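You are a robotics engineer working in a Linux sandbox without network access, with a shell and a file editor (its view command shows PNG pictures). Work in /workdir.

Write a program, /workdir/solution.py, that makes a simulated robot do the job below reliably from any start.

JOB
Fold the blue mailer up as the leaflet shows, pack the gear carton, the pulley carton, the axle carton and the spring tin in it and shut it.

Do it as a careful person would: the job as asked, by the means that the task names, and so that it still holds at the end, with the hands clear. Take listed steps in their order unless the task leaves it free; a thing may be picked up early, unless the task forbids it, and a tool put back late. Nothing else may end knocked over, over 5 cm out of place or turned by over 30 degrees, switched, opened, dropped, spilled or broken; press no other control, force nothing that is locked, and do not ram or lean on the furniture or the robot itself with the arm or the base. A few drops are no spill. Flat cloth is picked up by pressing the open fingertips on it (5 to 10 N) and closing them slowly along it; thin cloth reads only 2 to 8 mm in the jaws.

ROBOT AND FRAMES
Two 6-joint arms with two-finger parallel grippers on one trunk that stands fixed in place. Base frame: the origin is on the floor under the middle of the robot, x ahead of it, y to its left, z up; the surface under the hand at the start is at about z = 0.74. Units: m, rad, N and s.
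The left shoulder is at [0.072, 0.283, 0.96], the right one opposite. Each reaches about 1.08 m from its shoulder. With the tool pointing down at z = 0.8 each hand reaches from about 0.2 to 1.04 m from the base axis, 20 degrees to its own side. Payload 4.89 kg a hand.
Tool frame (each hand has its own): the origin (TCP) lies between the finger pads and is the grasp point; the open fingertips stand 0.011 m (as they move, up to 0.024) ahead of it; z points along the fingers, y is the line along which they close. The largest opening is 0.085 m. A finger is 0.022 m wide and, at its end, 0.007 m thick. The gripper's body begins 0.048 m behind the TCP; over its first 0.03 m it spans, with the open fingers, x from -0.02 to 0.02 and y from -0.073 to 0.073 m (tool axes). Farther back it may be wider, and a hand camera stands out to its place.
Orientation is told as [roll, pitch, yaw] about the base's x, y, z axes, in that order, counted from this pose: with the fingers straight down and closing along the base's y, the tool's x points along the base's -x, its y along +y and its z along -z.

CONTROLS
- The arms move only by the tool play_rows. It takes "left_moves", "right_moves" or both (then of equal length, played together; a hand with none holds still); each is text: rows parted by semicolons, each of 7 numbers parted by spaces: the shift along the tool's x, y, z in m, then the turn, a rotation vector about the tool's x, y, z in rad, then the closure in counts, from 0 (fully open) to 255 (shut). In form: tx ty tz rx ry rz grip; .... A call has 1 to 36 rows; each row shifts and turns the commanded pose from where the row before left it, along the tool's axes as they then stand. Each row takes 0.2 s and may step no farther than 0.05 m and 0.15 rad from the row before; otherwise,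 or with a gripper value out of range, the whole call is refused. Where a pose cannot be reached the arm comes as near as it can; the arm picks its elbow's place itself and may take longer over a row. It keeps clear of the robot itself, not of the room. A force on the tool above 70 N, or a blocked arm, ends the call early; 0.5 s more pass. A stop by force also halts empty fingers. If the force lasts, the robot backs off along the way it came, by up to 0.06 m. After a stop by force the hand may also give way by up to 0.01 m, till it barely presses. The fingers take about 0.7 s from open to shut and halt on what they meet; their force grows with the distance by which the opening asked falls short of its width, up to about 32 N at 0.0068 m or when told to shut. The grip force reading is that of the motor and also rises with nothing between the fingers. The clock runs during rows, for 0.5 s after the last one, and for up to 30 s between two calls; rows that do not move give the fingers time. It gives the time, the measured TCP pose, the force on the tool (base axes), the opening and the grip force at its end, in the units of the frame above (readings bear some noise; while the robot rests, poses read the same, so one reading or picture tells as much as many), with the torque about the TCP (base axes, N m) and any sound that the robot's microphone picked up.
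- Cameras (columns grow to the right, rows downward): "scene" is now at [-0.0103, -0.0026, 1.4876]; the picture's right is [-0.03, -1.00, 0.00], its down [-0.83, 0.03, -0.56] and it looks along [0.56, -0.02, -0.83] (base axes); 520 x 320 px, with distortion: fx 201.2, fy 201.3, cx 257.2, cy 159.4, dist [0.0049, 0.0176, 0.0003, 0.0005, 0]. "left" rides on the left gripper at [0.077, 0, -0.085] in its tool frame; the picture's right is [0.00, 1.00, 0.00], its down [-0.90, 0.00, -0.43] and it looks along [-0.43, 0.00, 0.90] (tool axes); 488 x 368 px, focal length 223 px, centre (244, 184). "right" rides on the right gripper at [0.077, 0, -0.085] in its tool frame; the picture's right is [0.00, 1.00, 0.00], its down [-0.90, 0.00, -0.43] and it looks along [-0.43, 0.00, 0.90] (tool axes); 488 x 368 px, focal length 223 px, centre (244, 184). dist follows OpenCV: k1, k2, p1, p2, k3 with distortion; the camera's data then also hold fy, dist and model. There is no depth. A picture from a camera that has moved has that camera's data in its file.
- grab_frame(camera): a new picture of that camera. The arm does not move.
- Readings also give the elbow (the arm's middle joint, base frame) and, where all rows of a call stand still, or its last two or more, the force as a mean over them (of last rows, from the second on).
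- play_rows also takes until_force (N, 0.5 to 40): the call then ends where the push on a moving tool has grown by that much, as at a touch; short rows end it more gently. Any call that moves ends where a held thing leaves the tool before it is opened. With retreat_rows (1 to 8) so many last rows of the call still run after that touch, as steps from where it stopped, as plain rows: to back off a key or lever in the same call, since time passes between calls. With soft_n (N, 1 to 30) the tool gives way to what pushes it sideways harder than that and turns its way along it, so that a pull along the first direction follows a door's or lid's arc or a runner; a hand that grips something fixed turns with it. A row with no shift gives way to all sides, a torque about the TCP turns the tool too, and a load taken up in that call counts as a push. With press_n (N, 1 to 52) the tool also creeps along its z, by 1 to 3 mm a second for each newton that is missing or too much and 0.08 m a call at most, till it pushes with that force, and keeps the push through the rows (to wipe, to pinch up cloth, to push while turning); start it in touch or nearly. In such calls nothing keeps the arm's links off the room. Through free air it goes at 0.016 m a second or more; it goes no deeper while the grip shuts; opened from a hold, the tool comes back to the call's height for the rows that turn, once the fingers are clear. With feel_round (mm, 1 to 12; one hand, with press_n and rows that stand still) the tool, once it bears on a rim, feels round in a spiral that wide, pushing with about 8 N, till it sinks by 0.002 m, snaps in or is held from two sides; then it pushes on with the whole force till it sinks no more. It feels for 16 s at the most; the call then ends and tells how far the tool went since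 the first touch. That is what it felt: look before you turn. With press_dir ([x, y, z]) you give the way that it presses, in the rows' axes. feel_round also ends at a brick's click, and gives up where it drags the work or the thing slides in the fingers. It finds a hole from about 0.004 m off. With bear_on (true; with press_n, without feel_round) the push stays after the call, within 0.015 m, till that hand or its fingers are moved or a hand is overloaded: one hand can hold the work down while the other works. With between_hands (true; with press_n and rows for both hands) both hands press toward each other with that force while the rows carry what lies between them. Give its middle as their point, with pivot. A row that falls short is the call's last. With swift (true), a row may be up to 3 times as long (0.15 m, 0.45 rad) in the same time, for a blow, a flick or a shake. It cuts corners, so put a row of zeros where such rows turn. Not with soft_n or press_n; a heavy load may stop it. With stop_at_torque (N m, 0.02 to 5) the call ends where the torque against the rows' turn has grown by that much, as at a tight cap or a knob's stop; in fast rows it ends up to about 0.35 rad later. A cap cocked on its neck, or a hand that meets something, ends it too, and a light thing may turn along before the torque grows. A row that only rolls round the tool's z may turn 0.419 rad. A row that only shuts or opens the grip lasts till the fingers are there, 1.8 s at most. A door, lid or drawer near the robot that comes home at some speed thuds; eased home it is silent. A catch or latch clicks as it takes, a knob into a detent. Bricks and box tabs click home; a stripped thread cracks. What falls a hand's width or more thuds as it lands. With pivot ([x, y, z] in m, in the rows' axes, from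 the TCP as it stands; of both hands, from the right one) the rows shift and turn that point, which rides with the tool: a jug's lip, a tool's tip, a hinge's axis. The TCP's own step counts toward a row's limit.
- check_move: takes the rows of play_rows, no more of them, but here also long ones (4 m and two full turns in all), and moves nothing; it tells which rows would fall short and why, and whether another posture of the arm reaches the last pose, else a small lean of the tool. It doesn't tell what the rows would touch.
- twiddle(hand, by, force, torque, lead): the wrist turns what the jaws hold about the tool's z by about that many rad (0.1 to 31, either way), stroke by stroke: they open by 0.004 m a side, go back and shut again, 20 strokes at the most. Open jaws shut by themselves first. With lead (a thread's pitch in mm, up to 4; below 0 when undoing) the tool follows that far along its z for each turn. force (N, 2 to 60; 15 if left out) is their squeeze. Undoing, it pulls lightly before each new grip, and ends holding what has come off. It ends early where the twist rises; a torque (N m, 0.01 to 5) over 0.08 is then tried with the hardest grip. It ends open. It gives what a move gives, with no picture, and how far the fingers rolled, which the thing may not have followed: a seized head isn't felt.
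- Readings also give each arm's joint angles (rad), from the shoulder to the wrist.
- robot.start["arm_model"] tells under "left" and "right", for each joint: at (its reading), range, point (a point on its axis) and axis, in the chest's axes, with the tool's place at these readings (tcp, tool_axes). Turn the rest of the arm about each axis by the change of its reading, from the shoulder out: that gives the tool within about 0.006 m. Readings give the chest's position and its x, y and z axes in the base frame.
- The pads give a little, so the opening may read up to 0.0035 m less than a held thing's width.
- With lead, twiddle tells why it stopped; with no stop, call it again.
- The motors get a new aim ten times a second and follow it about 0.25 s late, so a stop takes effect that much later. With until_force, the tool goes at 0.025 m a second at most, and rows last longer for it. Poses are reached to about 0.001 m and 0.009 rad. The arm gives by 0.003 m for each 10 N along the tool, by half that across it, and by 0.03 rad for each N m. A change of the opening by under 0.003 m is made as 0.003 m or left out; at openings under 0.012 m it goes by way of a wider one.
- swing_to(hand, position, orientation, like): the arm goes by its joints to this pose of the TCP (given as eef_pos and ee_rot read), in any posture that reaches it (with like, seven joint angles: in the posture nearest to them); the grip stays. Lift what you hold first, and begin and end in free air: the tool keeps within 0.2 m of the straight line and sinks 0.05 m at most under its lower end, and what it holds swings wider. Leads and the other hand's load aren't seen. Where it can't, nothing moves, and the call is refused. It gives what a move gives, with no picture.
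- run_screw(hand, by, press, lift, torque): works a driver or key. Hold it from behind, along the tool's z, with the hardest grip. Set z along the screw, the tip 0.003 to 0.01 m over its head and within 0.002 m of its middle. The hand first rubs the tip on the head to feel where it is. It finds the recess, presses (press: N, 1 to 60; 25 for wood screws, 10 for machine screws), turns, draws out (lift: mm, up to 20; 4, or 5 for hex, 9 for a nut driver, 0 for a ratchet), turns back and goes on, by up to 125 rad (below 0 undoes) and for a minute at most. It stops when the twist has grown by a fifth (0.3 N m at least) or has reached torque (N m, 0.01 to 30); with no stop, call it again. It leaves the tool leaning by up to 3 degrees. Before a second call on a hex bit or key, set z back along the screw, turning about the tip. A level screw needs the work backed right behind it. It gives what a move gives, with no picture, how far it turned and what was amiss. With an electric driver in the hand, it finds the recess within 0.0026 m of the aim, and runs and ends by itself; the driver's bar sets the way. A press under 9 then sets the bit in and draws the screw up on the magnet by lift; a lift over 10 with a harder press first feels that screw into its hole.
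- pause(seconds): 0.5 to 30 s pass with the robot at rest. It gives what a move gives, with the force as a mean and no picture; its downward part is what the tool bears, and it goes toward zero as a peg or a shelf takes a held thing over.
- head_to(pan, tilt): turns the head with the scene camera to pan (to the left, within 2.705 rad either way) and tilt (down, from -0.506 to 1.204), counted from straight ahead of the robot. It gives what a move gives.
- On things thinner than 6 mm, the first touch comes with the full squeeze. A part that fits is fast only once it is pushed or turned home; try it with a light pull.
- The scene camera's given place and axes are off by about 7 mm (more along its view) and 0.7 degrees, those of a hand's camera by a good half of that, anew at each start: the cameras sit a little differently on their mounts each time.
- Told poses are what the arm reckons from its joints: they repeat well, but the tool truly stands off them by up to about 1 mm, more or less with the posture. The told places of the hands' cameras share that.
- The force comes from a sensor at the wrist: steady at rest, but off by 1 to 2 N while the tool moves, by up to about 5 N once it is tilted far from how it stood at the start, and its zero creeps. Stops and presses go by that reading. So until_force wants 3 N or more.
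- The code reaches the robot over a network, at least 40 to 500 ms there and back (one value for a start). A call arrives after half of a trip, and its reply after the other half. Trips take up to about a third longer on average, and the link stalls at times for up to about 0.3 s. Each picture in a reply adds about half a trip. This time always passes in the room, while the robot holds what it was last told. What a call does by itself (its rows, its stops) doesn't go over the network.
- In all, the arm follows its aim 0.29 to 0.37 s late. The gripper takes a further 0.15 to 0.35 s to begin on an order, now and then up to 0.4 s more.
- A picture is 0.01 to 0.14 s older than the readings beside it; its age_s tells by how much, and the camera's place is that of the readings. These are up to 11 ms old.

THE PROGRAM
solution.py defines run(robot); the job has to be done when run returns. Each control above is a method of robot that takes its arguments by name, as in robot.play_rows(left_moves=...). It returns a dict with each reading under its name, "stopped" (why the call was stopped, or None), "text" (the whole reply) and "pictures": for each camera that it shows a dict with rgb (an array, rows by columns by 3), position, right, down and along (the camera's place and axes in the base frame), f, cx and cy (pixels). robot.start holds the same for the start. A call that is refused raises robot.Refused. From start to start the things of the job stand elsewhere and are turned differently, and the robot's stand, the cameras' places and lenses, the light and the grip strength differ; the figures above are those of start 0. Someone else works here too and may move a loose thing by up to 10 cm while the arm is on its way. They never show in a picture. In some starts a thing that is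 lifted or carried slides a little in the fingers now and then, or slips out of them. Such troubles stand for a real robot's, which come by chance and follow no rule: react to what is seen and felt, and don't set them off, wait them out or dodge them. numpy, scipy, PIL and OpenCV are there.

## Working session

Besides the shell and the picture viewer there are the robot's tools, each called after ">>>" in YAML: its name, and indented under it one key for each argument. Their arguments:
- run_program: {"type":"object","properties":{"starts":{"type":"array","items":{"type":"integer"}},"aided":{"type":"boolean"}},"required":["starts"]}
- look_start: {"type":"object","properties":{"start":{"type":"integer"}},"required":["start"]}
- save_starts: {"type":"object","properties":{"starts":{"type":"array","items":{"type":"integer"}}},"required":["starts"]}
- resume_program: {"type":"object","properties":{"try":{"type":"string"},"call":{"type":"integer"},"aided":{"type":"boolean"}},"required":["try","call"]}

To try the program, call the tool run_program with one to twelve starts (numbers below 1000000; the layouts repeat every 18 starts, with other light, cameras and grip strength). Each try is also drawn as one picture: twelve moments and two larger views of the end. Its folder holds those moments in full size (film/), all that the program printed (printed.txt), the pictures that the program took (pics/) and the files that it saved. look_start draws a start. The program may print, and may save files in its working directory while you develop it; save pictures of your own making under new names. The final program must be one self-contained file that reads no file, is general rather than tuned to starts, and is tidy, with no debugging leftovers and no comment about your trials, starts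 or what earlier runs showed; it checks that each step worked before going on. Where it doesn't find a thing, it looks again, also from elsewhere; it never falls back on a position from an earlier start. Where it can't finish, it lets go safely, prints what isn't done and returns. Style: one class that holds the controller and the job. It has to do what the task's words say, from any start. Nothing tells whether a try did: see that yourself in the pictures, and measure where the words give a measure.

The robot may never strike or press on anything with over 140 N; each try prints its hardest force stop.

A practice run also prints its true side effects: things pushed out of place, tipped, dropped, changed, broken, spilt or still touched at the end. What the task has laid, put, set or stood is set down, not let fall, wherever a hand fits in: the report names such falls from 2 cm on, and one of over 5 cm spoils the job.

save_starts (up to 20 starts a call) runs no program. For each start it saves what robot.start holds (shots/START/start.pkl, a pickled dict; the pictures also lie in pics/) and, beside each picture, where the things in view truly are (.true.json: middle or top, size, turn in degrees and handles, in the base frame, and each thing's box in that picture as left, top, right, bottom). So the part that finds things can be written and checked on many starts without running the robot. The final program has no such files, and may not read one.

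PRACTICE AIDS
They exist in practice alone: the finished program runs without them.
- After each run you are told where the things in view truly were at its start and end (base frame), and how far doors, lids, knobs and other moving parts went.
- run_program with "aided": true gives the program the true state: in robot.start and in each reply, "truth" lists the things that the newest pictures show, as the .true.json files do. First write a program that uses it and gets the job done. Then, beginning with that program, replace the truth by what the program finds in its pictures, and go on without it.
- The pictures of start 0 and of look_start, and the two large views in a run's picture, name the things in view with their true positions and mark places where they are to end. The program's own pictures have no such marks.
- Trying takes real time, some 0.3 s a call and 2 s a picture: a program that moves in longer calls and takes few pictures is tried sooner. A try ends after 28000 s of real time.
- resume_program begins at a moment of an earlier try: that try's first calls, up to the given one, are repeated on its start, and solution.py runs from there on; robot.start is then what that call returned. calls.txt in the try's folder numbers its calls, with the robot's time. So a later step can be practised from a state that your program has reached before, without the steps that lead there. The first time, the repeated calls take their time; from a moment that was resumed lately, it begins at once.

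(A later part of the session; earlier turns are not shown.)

View /workdir/runs/052_start153/film.png

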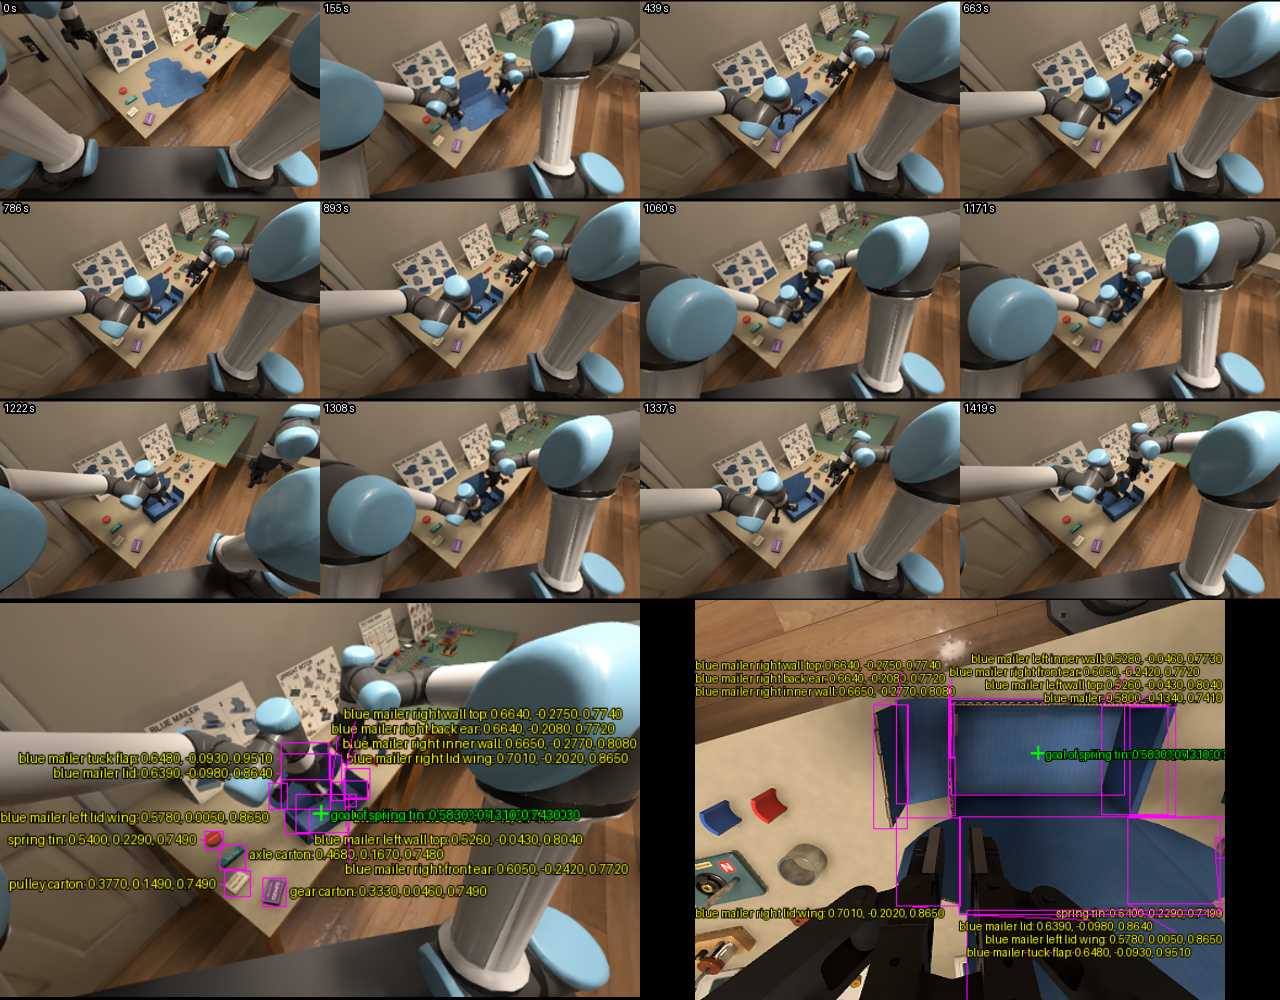

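```bash
cd /workdir; ls; wc -l src/*.py solution.py; ls runs | tail -30
```

```text
__pycache__
dev
dev_033
l2.sh
last.sh
mk.sh
pics
runs
shots
show.py
solution.py
src
start0
sum.sh
tmp
   106 src/a_head.py
   242 src/b_control.py
   429 src/c_vision.py
   177 src/d_plan.py
   340 src/e_fold.py
   213 src/f_pack.py
   134 src/g_job.py
  1641 solution.py
  3282 total
047_start98
047_start99
048_start98
049_start98
050_start111
050_start113
051_start109
051_start110
051_start112
051_start114
051_start116
051_start119
051_start121
051_start122
051_start123
051_start125
051_start127
051_start131
052_start144
052_start145
052_start146
052_start147
052_start148
052_start149
052_start150
052_start151
052_start152
052_start153
052_start154
052_start155
```

```bash
cd /workdir; cat src/e_fold.py
```

```text
    # ---------------------------------------------------------------- holding

    def hold_panel(self):
        """The left hand presses the flat left side on the table."""
        axes = pointing(180, -30)
        self.move(LEFT, self.pose((-178, 0, 120), axes, 70), self.pose((-178, 0, 25), axes, 70))
        if self.touch_down(LEFT, 30) > 14:
            raise RuntimeError("the fingertips came down on something")
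        self.bear_down(LEFT, 45)

    def wall_grip(self, side, x=45, lean=20):
        """Where and how the hand of this side pinches the front wall."""
        return self.card_point("front", x * side, -98), pointing(90 - 90 * side, lean * side)

    def pinch_wall(self, side, *where):
        hand, (grip, axes) = HAND[side], self.wall_grip(side, *where)
        self.move(hand, self.pose(grip + (30 * side, 0, 92), axes, 35))
        self.move(hand, self.pose(grip, axes, 35), step=25)
        self.move(hand, self.pose(grip, axes), rows=6)
        if self.opening(hand) > 6:
            raise RuntimeError("the jaws did not close on the front wall")

    def hold_wall(self, side, force, *where):
        """The hand of this side pinches the front wall and presses it down."""
        self.pinch_wall(side, *where)
        self.bear_down(HAND[side], force)
        if self.tip(HAND[side])[2] < 22:
            raise RuntimeError("the front wall is not in the jaws")

    def hold_rim(self):
        """The right hand presses on the rim of the right wall, clear of the lid."""
        axes, offset = pointing(0, 17), (-3, 0, 0)
        self.move(RIGHT, self.pose((135, -5, 125), axes, 50, offset), self.pose((109.5, -5, 78), axes, 50, offset))
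        if self.touch_down(RIGHT, 20) < 62:
            raise RuntimeError("the fingertips missed the rim")
        self.bear_down(RIGHT, 25)

    def let_go(self):
        self.stage = None
        while self.holds:
            hand, _ = self.holds.popitem()
            self.settle(hand)
            if self.goal[hand].width < 30:
                self.set_jaws(hand, 30)
            self.rise(hand, 150)
            self.perch(hand)

    # ---------------------------------------------------------------- front and back walls

    def lift_back(self):
        """Lifts the lid by the edge of its left wing, and so bends the back wall up."""
        x, offset, inward = -119, (0, 5.5, 0), vec(sin(20), -cos(20), 0)

        def arc(angle, radius):
            return vec(x, 61.5 + radius * cos(angle), 1.5 + radius * sin(angle))

        def on_edge(angle, radius, depth, lean=0.0):
            axes = pointing(np.interp(angle, [10, 60], [20, 0]), -np.interp(angle, [0, 30], [0, 10]), lean)
            return self.pose(arc(angle, radius) - depth * vec(0, sin(lean), cos(lean)), axes, 0, offset)

        def on_face(angle, radius):
            axes = pointing(0, -10, np.interp(angle, [90, 120], [15, 0]))
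            return self.pose(arc(angle, radius) + 1.5 * vec(0, sin(angle), -cos(angle)), axes, 0, offset)

        edge = self.card_point("left wing", x, 229.5)
        self.expected = {"back": 67, "lid": 16}
        self.move(RIGHT, self.in_reach(RIGHT, self.pose((x + 40, 120, max(150, edge[2] + 130)), pointing(0))))
        if edge[2] < 18:
            ground = self.land(RIGHT, vec(x, 229, 0) - 6 * inward, pointing(20), offset)
            self.feel_edge(RIGHT, inward, 7)
            radius = self.tip(RIGHT, offset)[1] - 61.5
            self.move(RIGHT, *[on_edge(angle, radius - 3 - max(angle - 10, 0) / 10, 2 + angle / 10)
                               for angle in (1, 2, 4, 6, 8, 10, 13, 16, 20, 24, 28, *[31] * 16)])
            self.move(RIGHT, *[on_edge(angle, radius + out, depth)
                               for angle, out, depth in ((24, 2, 4), (18, 8, 5), (10, 6, 8), (7, 3, 8), (0, 2, 1 - ground))], step=10)
            self.feel_edge(RIGHT, inward, 4.5, first=2.5)
            start, radius = 2.4, self.tip(RIGHT, offset)[1] - 63.5
        else:
            start, radius = heading(edge[1:] - (61.5, 1.5)), min(np.hypot(edge[1] - 61.5, edge[2] - 1.5) - 1, 166)
            self.move(RIGHT, on_edge(start, radius + 12, -50), on_edge(start, radius + 12, 8), on_edge(start, radius, 8), step=20)
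        self.move(RIGHT, *[on_edge(angle, radius, 8, np.interp(angle, [15, 55], [0, 15]))
                           for angle in (3.4, 5.4, 7.4, 10.4, 14.4, 19.4, 25.4, 31.4, 37.4, 46, 52, 58, 66) if angle > start])
        self.move(RIGHT, *[on_face(angle, radius - 7 - (angle - 66) / 20) for angle in (72, 80, 90, 100, 110, 120, 130, 140)], step=15)
        self.pause(5)
        self.move(RIGHT, *[on_face(angle, radius - 10) for angle in (125, 110, 95, 80, 68)])
        self.move(RIGHT, *[self.in_reach(RIGHT, self.pose(point, pointing(0))) for point in ((x - 30, 125, 270), (-60, 60, 290))])

    def raise_front(self):
        """Lifts the front wall by its edge, then bends it far over so that it springs back upright."""
        x, offset, axes = -85, (0, -5.5, 0), pointing(0)

        def arc(angle, radius):
            return vec(x, -61.5 - radius * cos(angle), 1.5 + radius * sin(angle))

        def on_edge(angle, radius, depth):
            return self.pose(arc(angle, radius) - (0, 0, depth), axes, 0, offset)

        def on_face(angle, inward=0.0):
            point = arc(angle, 52) + vec(inward, -1.5 * sin(angle), -1.5 * cos(angle))
            return self.pose(point, pointing(0, 0, -np.interp(angle, [70, 110], [0, 15])), 0, offset)

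        start = self.state["front"]
        self.expected = {"front": 90, "left front ear": -23, "right front ear": -23}
        self.move(RIGHT, self.pose((x, -135, 120), axes, 0, offset))
        if start < 8:
            ground = self.land(RIGHT, (x, -130), axes, offset)
            self.feel_edge(RIGHT, vec(0, 1, 0), 14)
            radius = -66 - self.tip(RIGHT, offset)[1]
            self.move(RIGHT, *[on_edge(angle, radius, 2 + angle / 20) for angle in range(3, 40, 3)], *[on_edge(39, radius, 4)] * 12)
            self.move(RIGHT, on_edge(30, 66, 4), on_edge(15, 70, 4), self.pose((x, -130, ground + 1.5), axes, 0, offset))
            start = 0
        else:
            self.move(RIGHT, on_edge(max(min(start, 70), 12), 78, 13), step=20)
        self.move(RIGHT, *[on_edge(angle, np.interp(angle, [12, 50], [62, 61]), np.interp(angle, [12, 50], [13, 9]))
                           for angle in (12, 16, 20, 25, 30, 35, 40, 45, 50) if angle > start])
        self.move(RIGHT, on_edge(np.clip(start, 60, 69), 62, 9), on_edge(70, 63, 10), on_face(80), on_face(90),
                  *[on_face(angle, np.interp(angle, [100, 140], [0, 15])) for angle in (100, 110, 120, 130, 140, 150, 162)], rows=2)
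        self.pause(7)
        self.move(RIGHT, *[on_face(angle) for angle in (140, 120, 100, 80)],
                  self.pose((x, -100, 60), axes, 0, offset), self.pose((x, -100, 130), axes, 0, offset))

    def press_back(self):
        """Reaches behind the lid and bends the back wall far over, so that it springs back upright."""
        x, offset = -70, (0, 5.5, 0)

        def on_face(angle, lean):
            point = (x, 61.5 + 52 * cos(angle) + 1.5 * sin(angle), 1.5 + 52 * sin(angle) - 1.5 * cos(angle))
            return self.pose(point, pointing(0, 0, lean), 0, offset)

        def above(y, z, lean):
            return self.in_reach(RIGHT, self.pose((x, y, z), pointing(0, 0, lean)))

        behind = max(self.card_point("tuck", 0, 300.5)[1] + 35, 150)
        self.expected = {"back": 91, "lid": 13, "front": 88, "left back ear": -17, "right back ear": -17}
        self.move(RIGHT, self.in_reach(RIGHT, self.pose((100, -60, 290), pointing(0))), above(20, 285, 0), above(behind, 270, 0))
        self.move(RIGHT, above(behind, 190, 17), step=5, until_force=12)
        self.move(RIGHT, above(behind, 150, 25), self.pose((x, 115, 50), pointing(0, 0, 38), 0, offset), on_face(60, 40))
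        self.move(RIGHT, *[on_face(angle, np.interp(angle, [75, 90, 110, 125], [40, 32, 18, 5]))
                           for angle in (70, 80, 90, 100, 115, 125, 135, 145, 153, 162)], rows=2)
        self.pause(7)
        self.move(RIGHT, on_face(140, 5), on_face(120, 15), on_face(100, 30), on_face(80, 40),
                  self.pose((x, 130, 60), pointing(0, 0, 35)), above(150, 150, 20), above(130, 280, 0),
                  self.in_reach(RIGHT, self.pose((120, 0, 290), pointing(0))))

    def straighten_lid(self):
        """Pinches the right wing and bends the lid back, so that it stands upright and leaves room for the hands."""
        def at(back, lid, width=0.0, twist=0.0, up=70.0):
            tilt = back + lid - 90
            point = (125 + 0.18 * (up - 70), 61.5 + 63 * cos(back) - up * sin(tilt), 1.5 + 63 * sin(back) + up * cos(tilt))
            return self.pose(point, pointing(0, 10, twist - tilt), width)

        back, lid = self.state["back"], self.state["lid"]
        self.expected = {"back": 87, "lid": 0}
        self.move(RIGHT, self.in_reach(RIGHT, self.pose((160, -30, 280), pointing(0), 70)), at(back, lid, 70, up=190), at(back, lid, 70, up=71))
        self.move(RIGHT, at(back, lid, up=71), rows=6)
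        self.move(RIGHT, at(85, lid - 8, twist=8, up=67), at(85, -5, twist=9, up=66), *[at(85, -13, twist=10, up=66)] * 12, step=10)
        self.move(RIGHT, at(90, -3, up=67), *[at(99, 2, twist=3, up=68)] * 5, at(90, 0, up=69), step=10)
        self.move(RIGHT, at(90, 0, 50), rows=5)
        self.move(RIGHT, at(90, 0, 50, up=150))

    # ---------------------------------------------------------------- ears and side walls

    @staticmethod
    def ear_contact(side, end, fold, back_off=0.0):
        """Where the shut fingertips are, and the tool's axes, when they have pushed an ear to an angle."""
        along, normal = vec(side * cos(fold), -end * sin(fold), 0), vec(side * sin(fold), end * cos(fold), 0)
        if end < 0:
            azimuth, lean_x, lean_y = -90, np.interp(fold, [0, 90, 150], [10, 14, 5]), np.interp(fold, [100, 145], [0, 9])
        else:
            azimuth, lean_x, lean_y = (np.interp(fold, [0, 30, 60, 90], values)
                                       for values in ([0, -30, -60, -90], [38, 33, 16, 6], [0, -14, -22, -16]))
        axes = pointing(azimuth if side > 0 else 180 - azimuth, side * lean_x, lean_y)
        corners = np.array([(a * x, b * y, -z) for x, y, z in ((11, 5.5, 0), (7.5, 12, 9.5), (11, 5.5, 30), (7.5, 12, 30))
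                            for a in (1, -1) for b in (1, -1)])
        hinge = vec(105 * side, 61.5 * end, np.interp(fold, [0, 100], [34, 16]))
        stand_off = CARD / 2 - (corners @ axes.T @ normal).min()
        return hinge + np.interp(fold, [30, 90], [41, 45]) * along + stand_off * normal - back_off * axes[:, 2], axes

    def fold_ear(self, side, end):
        """Sweeps an ear far into the box, so that it springs back square to its wall."""
        hand, wall = HAND[side], "back" if end > 0 else "front"

        def at(fold, back_off=0.0):
            return self.pose(*self.ear_contact(side, end, fold, back_off))

        self.expected = {f"{hand} {wall} ear": 89}
        start = min(self.state[f"{hand} {wall} ear"] - 19, 55)
        start = -36 if start < 0 else start
        if end > 0:
            self.move(hand, self.in_reach(hand, self.pose((235 * side, 105 if start < 0 else 0, 200), pointing(90 - 90 * side, 20 * side))))
        self.move(hand, at(start, 100), at(start))
        self.move(hand, *[at(fold) for fold in np.linspace(-20, 152, 16) if fold > start], step=10)
        self.pause(6)
        self.move(hand, at(130), at(110), at(90), at(72), at(72, 90))

    def roll_side(self, side):
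        """Stands the outer wall up by the side's edge, then closes the jaws over it to roll the inner wall in."""
        hand, axes, inward = HAND[side], pointing(-90), vec(-side, 0, 0)
        facing = np.sign(axes[:, 1] @ inward)

        def chain(outer, rolled, along):
            """The point (|x|, z) on the inner wall's outside, for the outer wall's angle and the sum of the next two."""
            angles = vec(outer, outer + min(0.7 * rolled, 97), outer + rolled, outer + rolled - 90)
            return vec(108, 1.5) + vec(cos(angles), sin(angles)) @ (63.3, 6.9, along, 1.5)

        def at(point, face=5.5, depth=0.0, width=0.0):
            return self.pose((side * point[0], 0, point[1] - depth), axes, width, (0, facing * (face + width / 2), 0))

        height, clicks = self.card_point(f"{hand} inner wall", 238.5 * side, 0)[2], self.clicks
        self.expected = {f"{hand} outer wall": 89.6, f"{hand} rim": 92, f"{hand} inner wall": 87}
        self.move(hand, at((255, 130)))
        if height < 10:
            ground = self.land(hand, (245 * side, 0), axes, (0, 5.5 * facing, 0))
            self.feel_edge(hand, inward, 6)
            self.state["x"], self.state["y"], _ = self.to_base(vec(self.tip(hand, (0, 5.5 * facing, 0))[0] - 239 * side, 0, 0))
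            self.move(hand, *[at(chain(outer, rolled, 61.5) - (2.4, 0.5 - ground)) for outer, rolled in (
                (1, 2), (2, 5), (3, 9), (3, 14), (3, 20), (3, 27), (3, 34), (3, 42), (3, 50))])
            self.pause(6)
            self.move(hand, *[at(chain(3, rolled, 61.5) - (0.7, -ground)) for rolled in (40, 30, 20)], at((245, 24)), at((247, 4)), step=10)
            height = 0
        else:
            self.move(hand, at((255, np.clip(height - 22, 4, 70))))
        lift = [(chain(outer, rolled, 61.5), 11.5, 20)
                for outer, rolled in ((0, 21), (3, 27), (6, 35), (10, 43), (14, 51), (18, 59), (22, 68))]
        lift += [(chain(outer, 70, 51), 11.5, 9.5) for outer in (30, 40, 50)]
        self.move(hand, *[at(*where) for where in lift if where[0][1] > min(height, 90)],
                  *[at(chain(outer, 72, 40)) for outer in (60, 70, 80, 86, 91)], step=10)
        self.move(hand, at(chain(89, 75, 40), width=10), *[at(chain(89, 76, 40 + 0.17 * width), 0, 0, width)
                                                         for width in (20, 30, 40, 50, 60, 70)], rows=4)
        for rolled in (90, 105, 120, 132, 144, 152, 159):
            point = chain(90, rolled, np.interp(rolled, [132, 159], [52, 61]))
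            self.move(hand, at(point, 0, 0, np.interp(rolled, [105, 144], [118, 110]) - point[0]), rows=6)
            if self.force(hand)[2] > 20:
                raise RuntimeError(f"the {hand} inner wall jams")
        for _ in range(4):
            for width in (22, 17, 12):
                self.move(hand, at((109.8 - width, 7), 0, 0, width), rows=6)
            self.move(hand, at((104.5, 7), 0), rows=8)
            if self.opening(hand) < 12:
                break
        self.move(hand, self.pose((104.5 * side, 0, 7), axes, 30), rows=5)
        self.move(hand, self.pose((104.5 * side, 0, 110), axes, 30))
        for press in (10.5, 15):
            self.move(hand, self.pose((101 * side, 0, 100), axes), self.pose((101 * side, 0, 76), axes), rows=4)
            self.touch_down(hand)
            self.shift(hand, (0, 0, -press), step=1)
            self.rise(hand, 120)
            if self.clicks >= clicks + 2:
                return
        raise RuntimeError(f"the tabs of the {hand} wall did not click home")

    # ---------------------------------------------------------------- the lid

    def on_lid(self, lid, x, up, forward=0.0):
        """A point given from the lid's crease, along the lid and out of its inner face, for its lean from upright."""
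        crease = self.card_point("back", 0, 124.5)
        return vec(x, crease[1] - up * sin(lid) - forward * cos(lid), crease[2] + up * cos(lid) - forward * sin(lid))

    def lid_lean(self):
        return self.state["back"] + self.state["lid"] - 90

    def fold_wing(self, side):
        """One finger pushes the wing round; then the jaws squeeze wing and lid together."""
        hand, lid = HAND[side], max(self.lid_lean(), 1)
        axes, front = turn(x=lid) @ pointing(90 + 90 * side, 62 * side), turn(x=lid) @ (0, -1, 0)
        facing = np.sign(axes[:, 1] @ front)
        corners = np.array([(a * x, facing * y, -z) for x, y, z in ((11, 0, 0), (11, 5.5, 0), (7.5, 12, 9.5)) for a in (1, -1)])

        def at(x, forward, width, back_off=0.0):
            return self.pose(self.on_lid(lid, side * x, 50, forward) - back_off * axes[:, 2], axes, width, (0, facing * width / 2, 0))

        def on_wing(fold, radius, width, give=0.0):
            stand_off = CARD / 2 - (corners @ axes.T @ (vec(side * sin(fold), 0, 0) - cos(fold) * front)).min()
            return at(97 + radius * cos(fold) + stand_off * sin(fold), give + radius * sin(fold) - stand_off * cos(fold), width)

        start = self.state[f"{hand} wing"]
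        self.expected = {f"{hand} wing": 92.5}
        self.move(hand, self.in_reach(hand, self.pose((225 * side, 50, 220), pointing(-90 - 45 * side, 20 * side), 60)))
        if start < 20:
            behind = 50 * sin(lid - self.lid_lean()) + 20
            self.move(hand, at(135, -behind - 2, 60, 60), at(132, -behind, 60))
        else:
            pose = on_wing(min(start, 90) - 15, 42, 62)
            self.move(hand, pose._replace(tcp=pose.tcp - 80 * pose.axes[:, 2]), pose)
        self.move(hand, *[on_wing(fold, np.interp(fold, [0, 45, 100], [35, 38, 42]), 60, np.interp(fold, [0, 8, 45, 100], [0, 6, 7, 5]))
                          for fold in (0, 8, 16, 25, 35, 45, 55, 70, 85, 100) if start < 20 or fold > min(start, 90)], step=6)
        for fold in (112, 124, 134, 143, 151, 158):
            width = 42 * sin(fold) + 4.5 + np.interp(fold, [112, 135], [6, 1])
            self.move(hand, on_wing(fold, 42, width, np.interp(fold, [100, 134], [5, 0])), rows=6)
        self.pause(6)
        self.move(hand, on_wing(140, 42, 38), on_wing(120, 42, 50), on_wing(95, 42, 62), rows=5)
        pose = on_wing(80, 42, 62)
        self.move(hand, pose, pose._replace(tcp=pose.tcp - 80 * pose.axes[:, 2]),
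                  self.in_reach(hand, self.pose((225 * side, 20, 220), pointing(-90 - 45 * side, 20 * side), 62)))

    def crease_tuck(self):
        """Pinches the tuck flap and creases it while taking the lid back, which also opens the box for packing."""
        def at(lid, tuck, twist=0.0, width=0.0, along=38.0):
            point = self.on_lid(lid, 0, 119.7) + along * vec(0, -sin(lid + tuck), cos(lid + tuck))
            return self.pose(point, pointing(180, 0, -(lid + tuck + twist)), width)

        lid, tuck = self.lid_lean(), self.state["tuck"]
        self.expected = {"lid": 58.6 - self.state["back"], "tuck": 50.6}
        self.move(LEFT, self.in_reach(LEFT, self.pose((-170, -40, 300), pointing(200), 70)), at(lid, tuck, 0, 70, 110), at(lid, tuck, 0, 70, 40))
        self.move(LEFT, at(lid, tuck, along=40), rows=6)
        path = [at(*angles) for angles in ((-3, 12, 14), (-12, 28, 10), (-30, 50, 6), (-48, 72, 4), (-62, 88, 3)) if angles[1] > tuck + 5]
        self.move(LEFT, at(lid, tuck, 8, along=37), *path, step=8)
        self.pause(6)
        self.move(LEFT, at(-48, 70), at(-34, 52), step=10)
        self.move(LEFT, at(-34, 52, 0, 50), rows=5)
        self.move(LEFT, at(-34, 52, 0, 50, 110), self.in_reach(LEFT, self.pose((-120, 0, 290), pointing(200), 50)))

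    def shut_lid(self):
        """A finger on the tuck flap brings the lid down and steers the flap behind the front wall; then it presses the lid home."""
        def at(lid, tuck, stand_off):
            angle = lid + tuck
            lean = np.interp(angle, [20, 90, 170], [18, 0, -25])
            along, face = (35, 5.5) if angle + lean < 90 else (24, -5.5)
            point = (self.on_lid(lid, 0, 119.7) + along * vec(0, -sin(angle), cos(angle))
                     + (CARD / 2 + stand_off) * vec(0, cos(angle), sin(angle)) + face * vec(0, cos(lean), -sin(lean)))
            return self.pose(point, pointing(180, 0, lean))

        lid, tuck, axes = self.lid_lean(), self.state["tuck"], pointing(180)
        self.expected = {"lid": 181 - self.state["back"], "tuck": 88}
        if lid < 70:
            behind = at(lid, tuck, 14)
            self.move(LEFT, self.in_reach(LEFT, self.pose((-110, -20, 290), axes)),
                      self.in_reach(LEFT, behind._replace(tcp=behind.tcp + (0, 0, 55))), behind)
            path = ((lid + 5, tuck, 0), (-10, 53, -1), (5, 55, -1), (18, 68, -1.5), (30, 80, -2), (38, 90, -3), (45, 100, -4),
                    (50, 108, -5), (55, 114, -5), (62, 115, -5), (69, 112, -4), (76, 106, -3))
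            self.move(LEFT, *[at(angle, max(fold, tuck), press) for angle, fold, press in path if angle > lid], step=6)
            self.move(LEFT, at(76, 104, 0), at(76, 104, 12), step=4)
        self.move(LEFT, self.pose((0, -75, 125), axes), self.pose((0, -45, 125), axes), self.pose((0, -45, 105), axes))
        height = self.touch_down(LEFT, 45, 15)
        self.pause(4)
        self.rise(LEFT, 150)
        self.let_go()
        if height > 66:
            raise RuntimeError("the lid did not go home")
```

```bash
cd /workdir; cat src/a_head.py src/g_job.py
```

```text
"""Folds the blue mailer, packs the three cartons and the tin in it and shuts it.

Lengths are millimetres, angles degrees and forces newtons. The mailer frame has its origin on the
table under the middle of the mailer's floor, x to the right, y toward the lid and z up. A side is
-1 (left) or +1 (right). One hand holds the card while the other folds it.
"""
import re
from collections import namedtuple
from functools import partial
from itertools import permutations, product

import cv2
import numpy as np
from scipy import ndimage
from scipy.spatial import ConvexHull
from scipy.spatial.transform import Rotation

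LEFT, RIGHT, SCENE = "left", "right", "scene"
HAND = {-1: LEFT, 1: RIGHT}
SIDE = {LEFT: -1, RIGHT: 1}
POINTING_DOWN = np.diag([-1.0, 1.0, -1.0])
CARD = 3.0
CELL = 5.0
TRIES = 8

Pose = namedtuple("Pose", "tcp axes width")
Fit = namedtuple("Fit", "state share score")
Stage = namedtuple("Stage", "poses landings shade", defaults=([], []))
Item = namedtuple("Item", "length width rounding grip_turn drop nudge slot")

# In packing order. The hand cannot reach the walls with a carton in it, so each is set down at
# `drop`, slid by `nudge` toward the lid, let go and pushed to `slot`. `grip_turn` is the angle from
# its length to the line of the jaws.
ITEMS = {
    "gear carton": Item(70, 48, 0, 0, (-15, 12), 15, (-49, 27)),
    "pulley carton": Item(60, 44, 0, 0, (-15, -28), 6.5, (-53, -21.5)),
    "axle carton": Item(80, 26, 0, 90, (42, 2), 0, (42, 37)),
    "spring tin": Item(52, 52, 26, 0, (26, -13), 0, (26, -13)),
}
ITEM_HEIGHT = 18.0


def vec(*values):
    return np.array(values, float)


def sin(angle):
    return np.sin(np.radians(angle))


def cos(angle):
    return np.cos(np.radians(angle))


def heading(direction):
    return np.degrees(np.arctan2(direction[1], direction[0]))


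def wrap(angle):
    return (angle + 180) % 360 - 180


def unit(vectors):
    return vectors / (np.linalg.norm(vectors, axis=-1, keepdims=True) + 1e-12)


def turn(x=0.0, y=0.0, z=0.0):
    """The rotation matrix of a rotation vector."""
    return cv2.Rodrigues(np.radians(vec(x, y, z)))[0]


def pointing(azimuth, lean_x=0.0, lean_y=0.0):
    """Tool axes: fingers down, the camera's side toward the azimuth, the wrist leaning toward +x and +y."""
    return turn(x=-lean_y) @ turn(y=lean_x) @ turn(z=azimuth + 180) @ POINTING_DOWN


def cut_panels():
    """The blank: name -> (parent, point on the crease, axis of the crease, outline)."""
    def mirrored(half):
        return half + [(-x, y) for x, y in reversed(half)]

    panels = {"floor": (None, None, None, mirrored([(108, -61.5), (108, 61.5)]))}
    for end, name in ((-1, "front"), (1, "back")):
        panels[name] = ("floor", (0, 61.5 * end), (end, 0), mirrored([(105, 61.5 * end), (105, 124.5 * end)]))
    panels["lid"] = ("back", (0, 124.5), (1, 0), mirrored([(97, 124.5), (97, 244.2)]))
    panels["tuck"] = ("lid", (0, 244.2), (1, 0), mirrored([(92.5, 244.2), (92.5, 278), (90, 288), (81, 297.5), (71, 300.5)]))
    for side, hand in HAND.items():
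        def add(name, parent, half):
            outline = [(side * x, y) for x, y in half]
            panels[f"{hand} {name}"] = (parent, (outline[0][0], 0), (0, -side), outline)

        def strip(near, far, near_half, far_half):
            return [(near, -near_half), (far, -far_half), (far, far_half), (near, near_half)]

        for end, name in ((-1, "front"), (1, "back")):
            ear = [(105, 64.5), (162.2, 65), (162.2, 106), (138, 119.6), (105, 122.3)]
            add(f"{name} ear", name, [(x, y * end) for x, y in ear])
        add("outer wall", "floor", strip(108, 171.3, 62.5, 62.5))
        add("rim", f"{hand} outer wall", strip(171.3, 178.2, 58.3, 58.3))
        add("inner wall", f"{hand} rim", strip(178.2, 238.5, 58.3, 55.3))
        add("wing", "lid", [(97, 125), (111, 129.7), (123, 138.5), (138, 156), (150.7, 177), (150.7, 218), (97, 237.3)])
    return panels


PANELS = cut_panels()
CREASES = [name for name in PANELS if name != "floor"]
    # ---------------------------------------------------------------- the job

    def retreat(self):
        """Frees each hand that is not holding the mailer, and takes it up."""
        for hand in SIDE:
            if hand not in self.holds:
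                self.settle(hand)
                self.set_jaws(hand, min(self.opening(hand) + 12, 85))
                if self.tip(hand)[2] < 150:
                    self.shift(hand, self.frame[0].T @ self.goal[hand].axes[:, 2] * -70, slack=80)
                above = self.goal[hand]._replace(tcp=self.goal[hand].tcp + (0, 0, max(200 - self.tip(hand)[2], 0)))
                self.move(hand, self.in_reach(hand, above), slack=60)

    def recover(self):
        """After a mishap: lets go, and looks at the mailer and the items anew."""
        self.retreat()
        if not self.table:
            return
        self.let_go()
        for hand in SIDE:
            self.perch(hand)
        self.locate()
        self.park_both()
        views = self.look(SCENE, LEFT, RIGHT)
        for name in ITEMS:
            if not self.in_mailer(name):
                self.see_item(name, views, 160)

    def attempt(self, what, step, *arguments):
        for count in range(TRIES):
            try:
                if count:
                    self.recover()
                return step(*arguments)
            except (RuntimeError, ValueError, self.robot.Refused) as mishap:
                print(f"Mishap in {what}: {mishap}.")
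        raise RuntimeError(f"{what} did not work")

    def take_hold(self, stage):
        """Lets go, makes room for a stage, and takes hold of the mailer as the stage needs it."""
        self.let_go()
        self.locate()
        if stage != "shutting" or self.lid_lean() < 15:
            self.make_room(stage)
        for hand in SIDE:
            self.perch(hand)
        self.locate()
        before = self.frame[1]
        {"back wall": self.hold_panel, "front wall": self.hold_panel, "lid": self.hold_panel,
         "right ears": partial(self.hold_wall, -1, 18), "left side": partial(self.hold_wall, 1, 18),
         "right side": partial(self.hold_wall, -1, 30), "lid flaps": partial(self.hold_wall, 1, 30, 32, 15),
         "packing": lambda: None, "shutting": self.hold_rim}[stage]()
        self.locate()
        if np.linalg.norm(self.frame[1] - before) > 8:
            raise RuntimeError("the mailer has moved")
        self.stage = stage

    def fold(self, stage, hand, action, limits):
        """Makes a fold unless the cameras show its creases within their limits, and checks it."""
        def done():
            return all(low <= self.state[name] <= high for name, (low, high) in limits.items())

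        if self.stage != stage and not done():
            self.take_hold(stage)
        if done():
            return
        self.keep_hold()
        action()
        self.perch(hand)
        expected = self.expected
        self.locate()
        if not done():
            self.expected = expected
            raise RuntimeError("the fold did not stay")

    def wing(self, side):
        self.fold("right side" if side > 0 else "lid flaps", HAND[side], partial(self.fold_wing, side), {f"{HAND[side]} wing": (83, 110)})

    def close(self):
        """Shuts the lid. One that stands upright has been tried and has caught on a wing, so the wings are folded anew."""
        if -12 < self.lid_lean() < 15:
            for side in (1, -1):
                self.state[f"{HAND[side]} wing"] = 62.0
                self.wing(side)
        self.take_hold("shutting")
        self.shut_lid()
        self.perch(LEFT)
        self.locate()
        if self.state["lid"] < 70:
            raise RuntimeError("the lid did not stay down")

    def steps(self):
        """The job, as (what, method, its arguments)."""
        def ears(side, stage):
            return [(f"folding the {HAND[side]} {wall} ear", self.fold, stage, HAND[side], partial(self.fold_ear, side, end),
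                     {f"{HAND[side]} {wall} ear": (75, 115)}) for end, wall in ((1, "back"), (-1, "front"))]

        def wall(side, stage):
            return (f"rolling the {HAND[side]} wall", self.fold, stage, HAND[side], partial(self.roll_side, side),
                    {f"{HAND[side]} outer wall": (84, 96)})

        return [
            ("finding the blank", self.survey),
            ("lifting the back wall", self.fold, "back wall", RIGHT, self.lift_back, {"back": (50, 110)}),
            ("raising the front wall", self.fold, "front wall", RIGHT, self.raise_front, {"front": (80, 105)}),
            ("squaring the back wall", self.fold, "lid", RIGHT, self.press_back, {"back": (82, 105)}),
            ("straightening the lid", self.fold, "lid", RIGHT, self.straighten_lid, {"lid": (-15, 6)}),
            *ears(1, "right ears"), *ears(-1, "left side"), wall(-1, "left side"), wall(1, "right side"),
            ("folding the right wing", self.wing, 1),
            ("folding the left wing", self.wing, -1),
            ("creasing the tuck flap", self.fold, "lid flaps", LEFT, self.crease_tuck, {"tuck": (35, 90)}),
            *[(f"packing the {name}", self.pack, name) for name in ITEMS],
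            ("checking the contents", self.check_contents),
            ("shutting the lid", self.close),
        ]

    def run(self):
        left = self.steps()
        try:
            while left:
                self.attempt(*left[0])
                left.pop(0)
        except RuntimeError as mishap:
            print(f"Giving up: {mishap}")
        try:
            self.holds.clear()
            self.retreat()
        except RuntimeError as mishap:
            print(f"Backing off: {mishap}")
        print("Not done: " + ", ".join(step[0] for step in left) if left else "The mailer is folded, packed and shut.")


def run(robot):
    MailerJob(robot).run()
```

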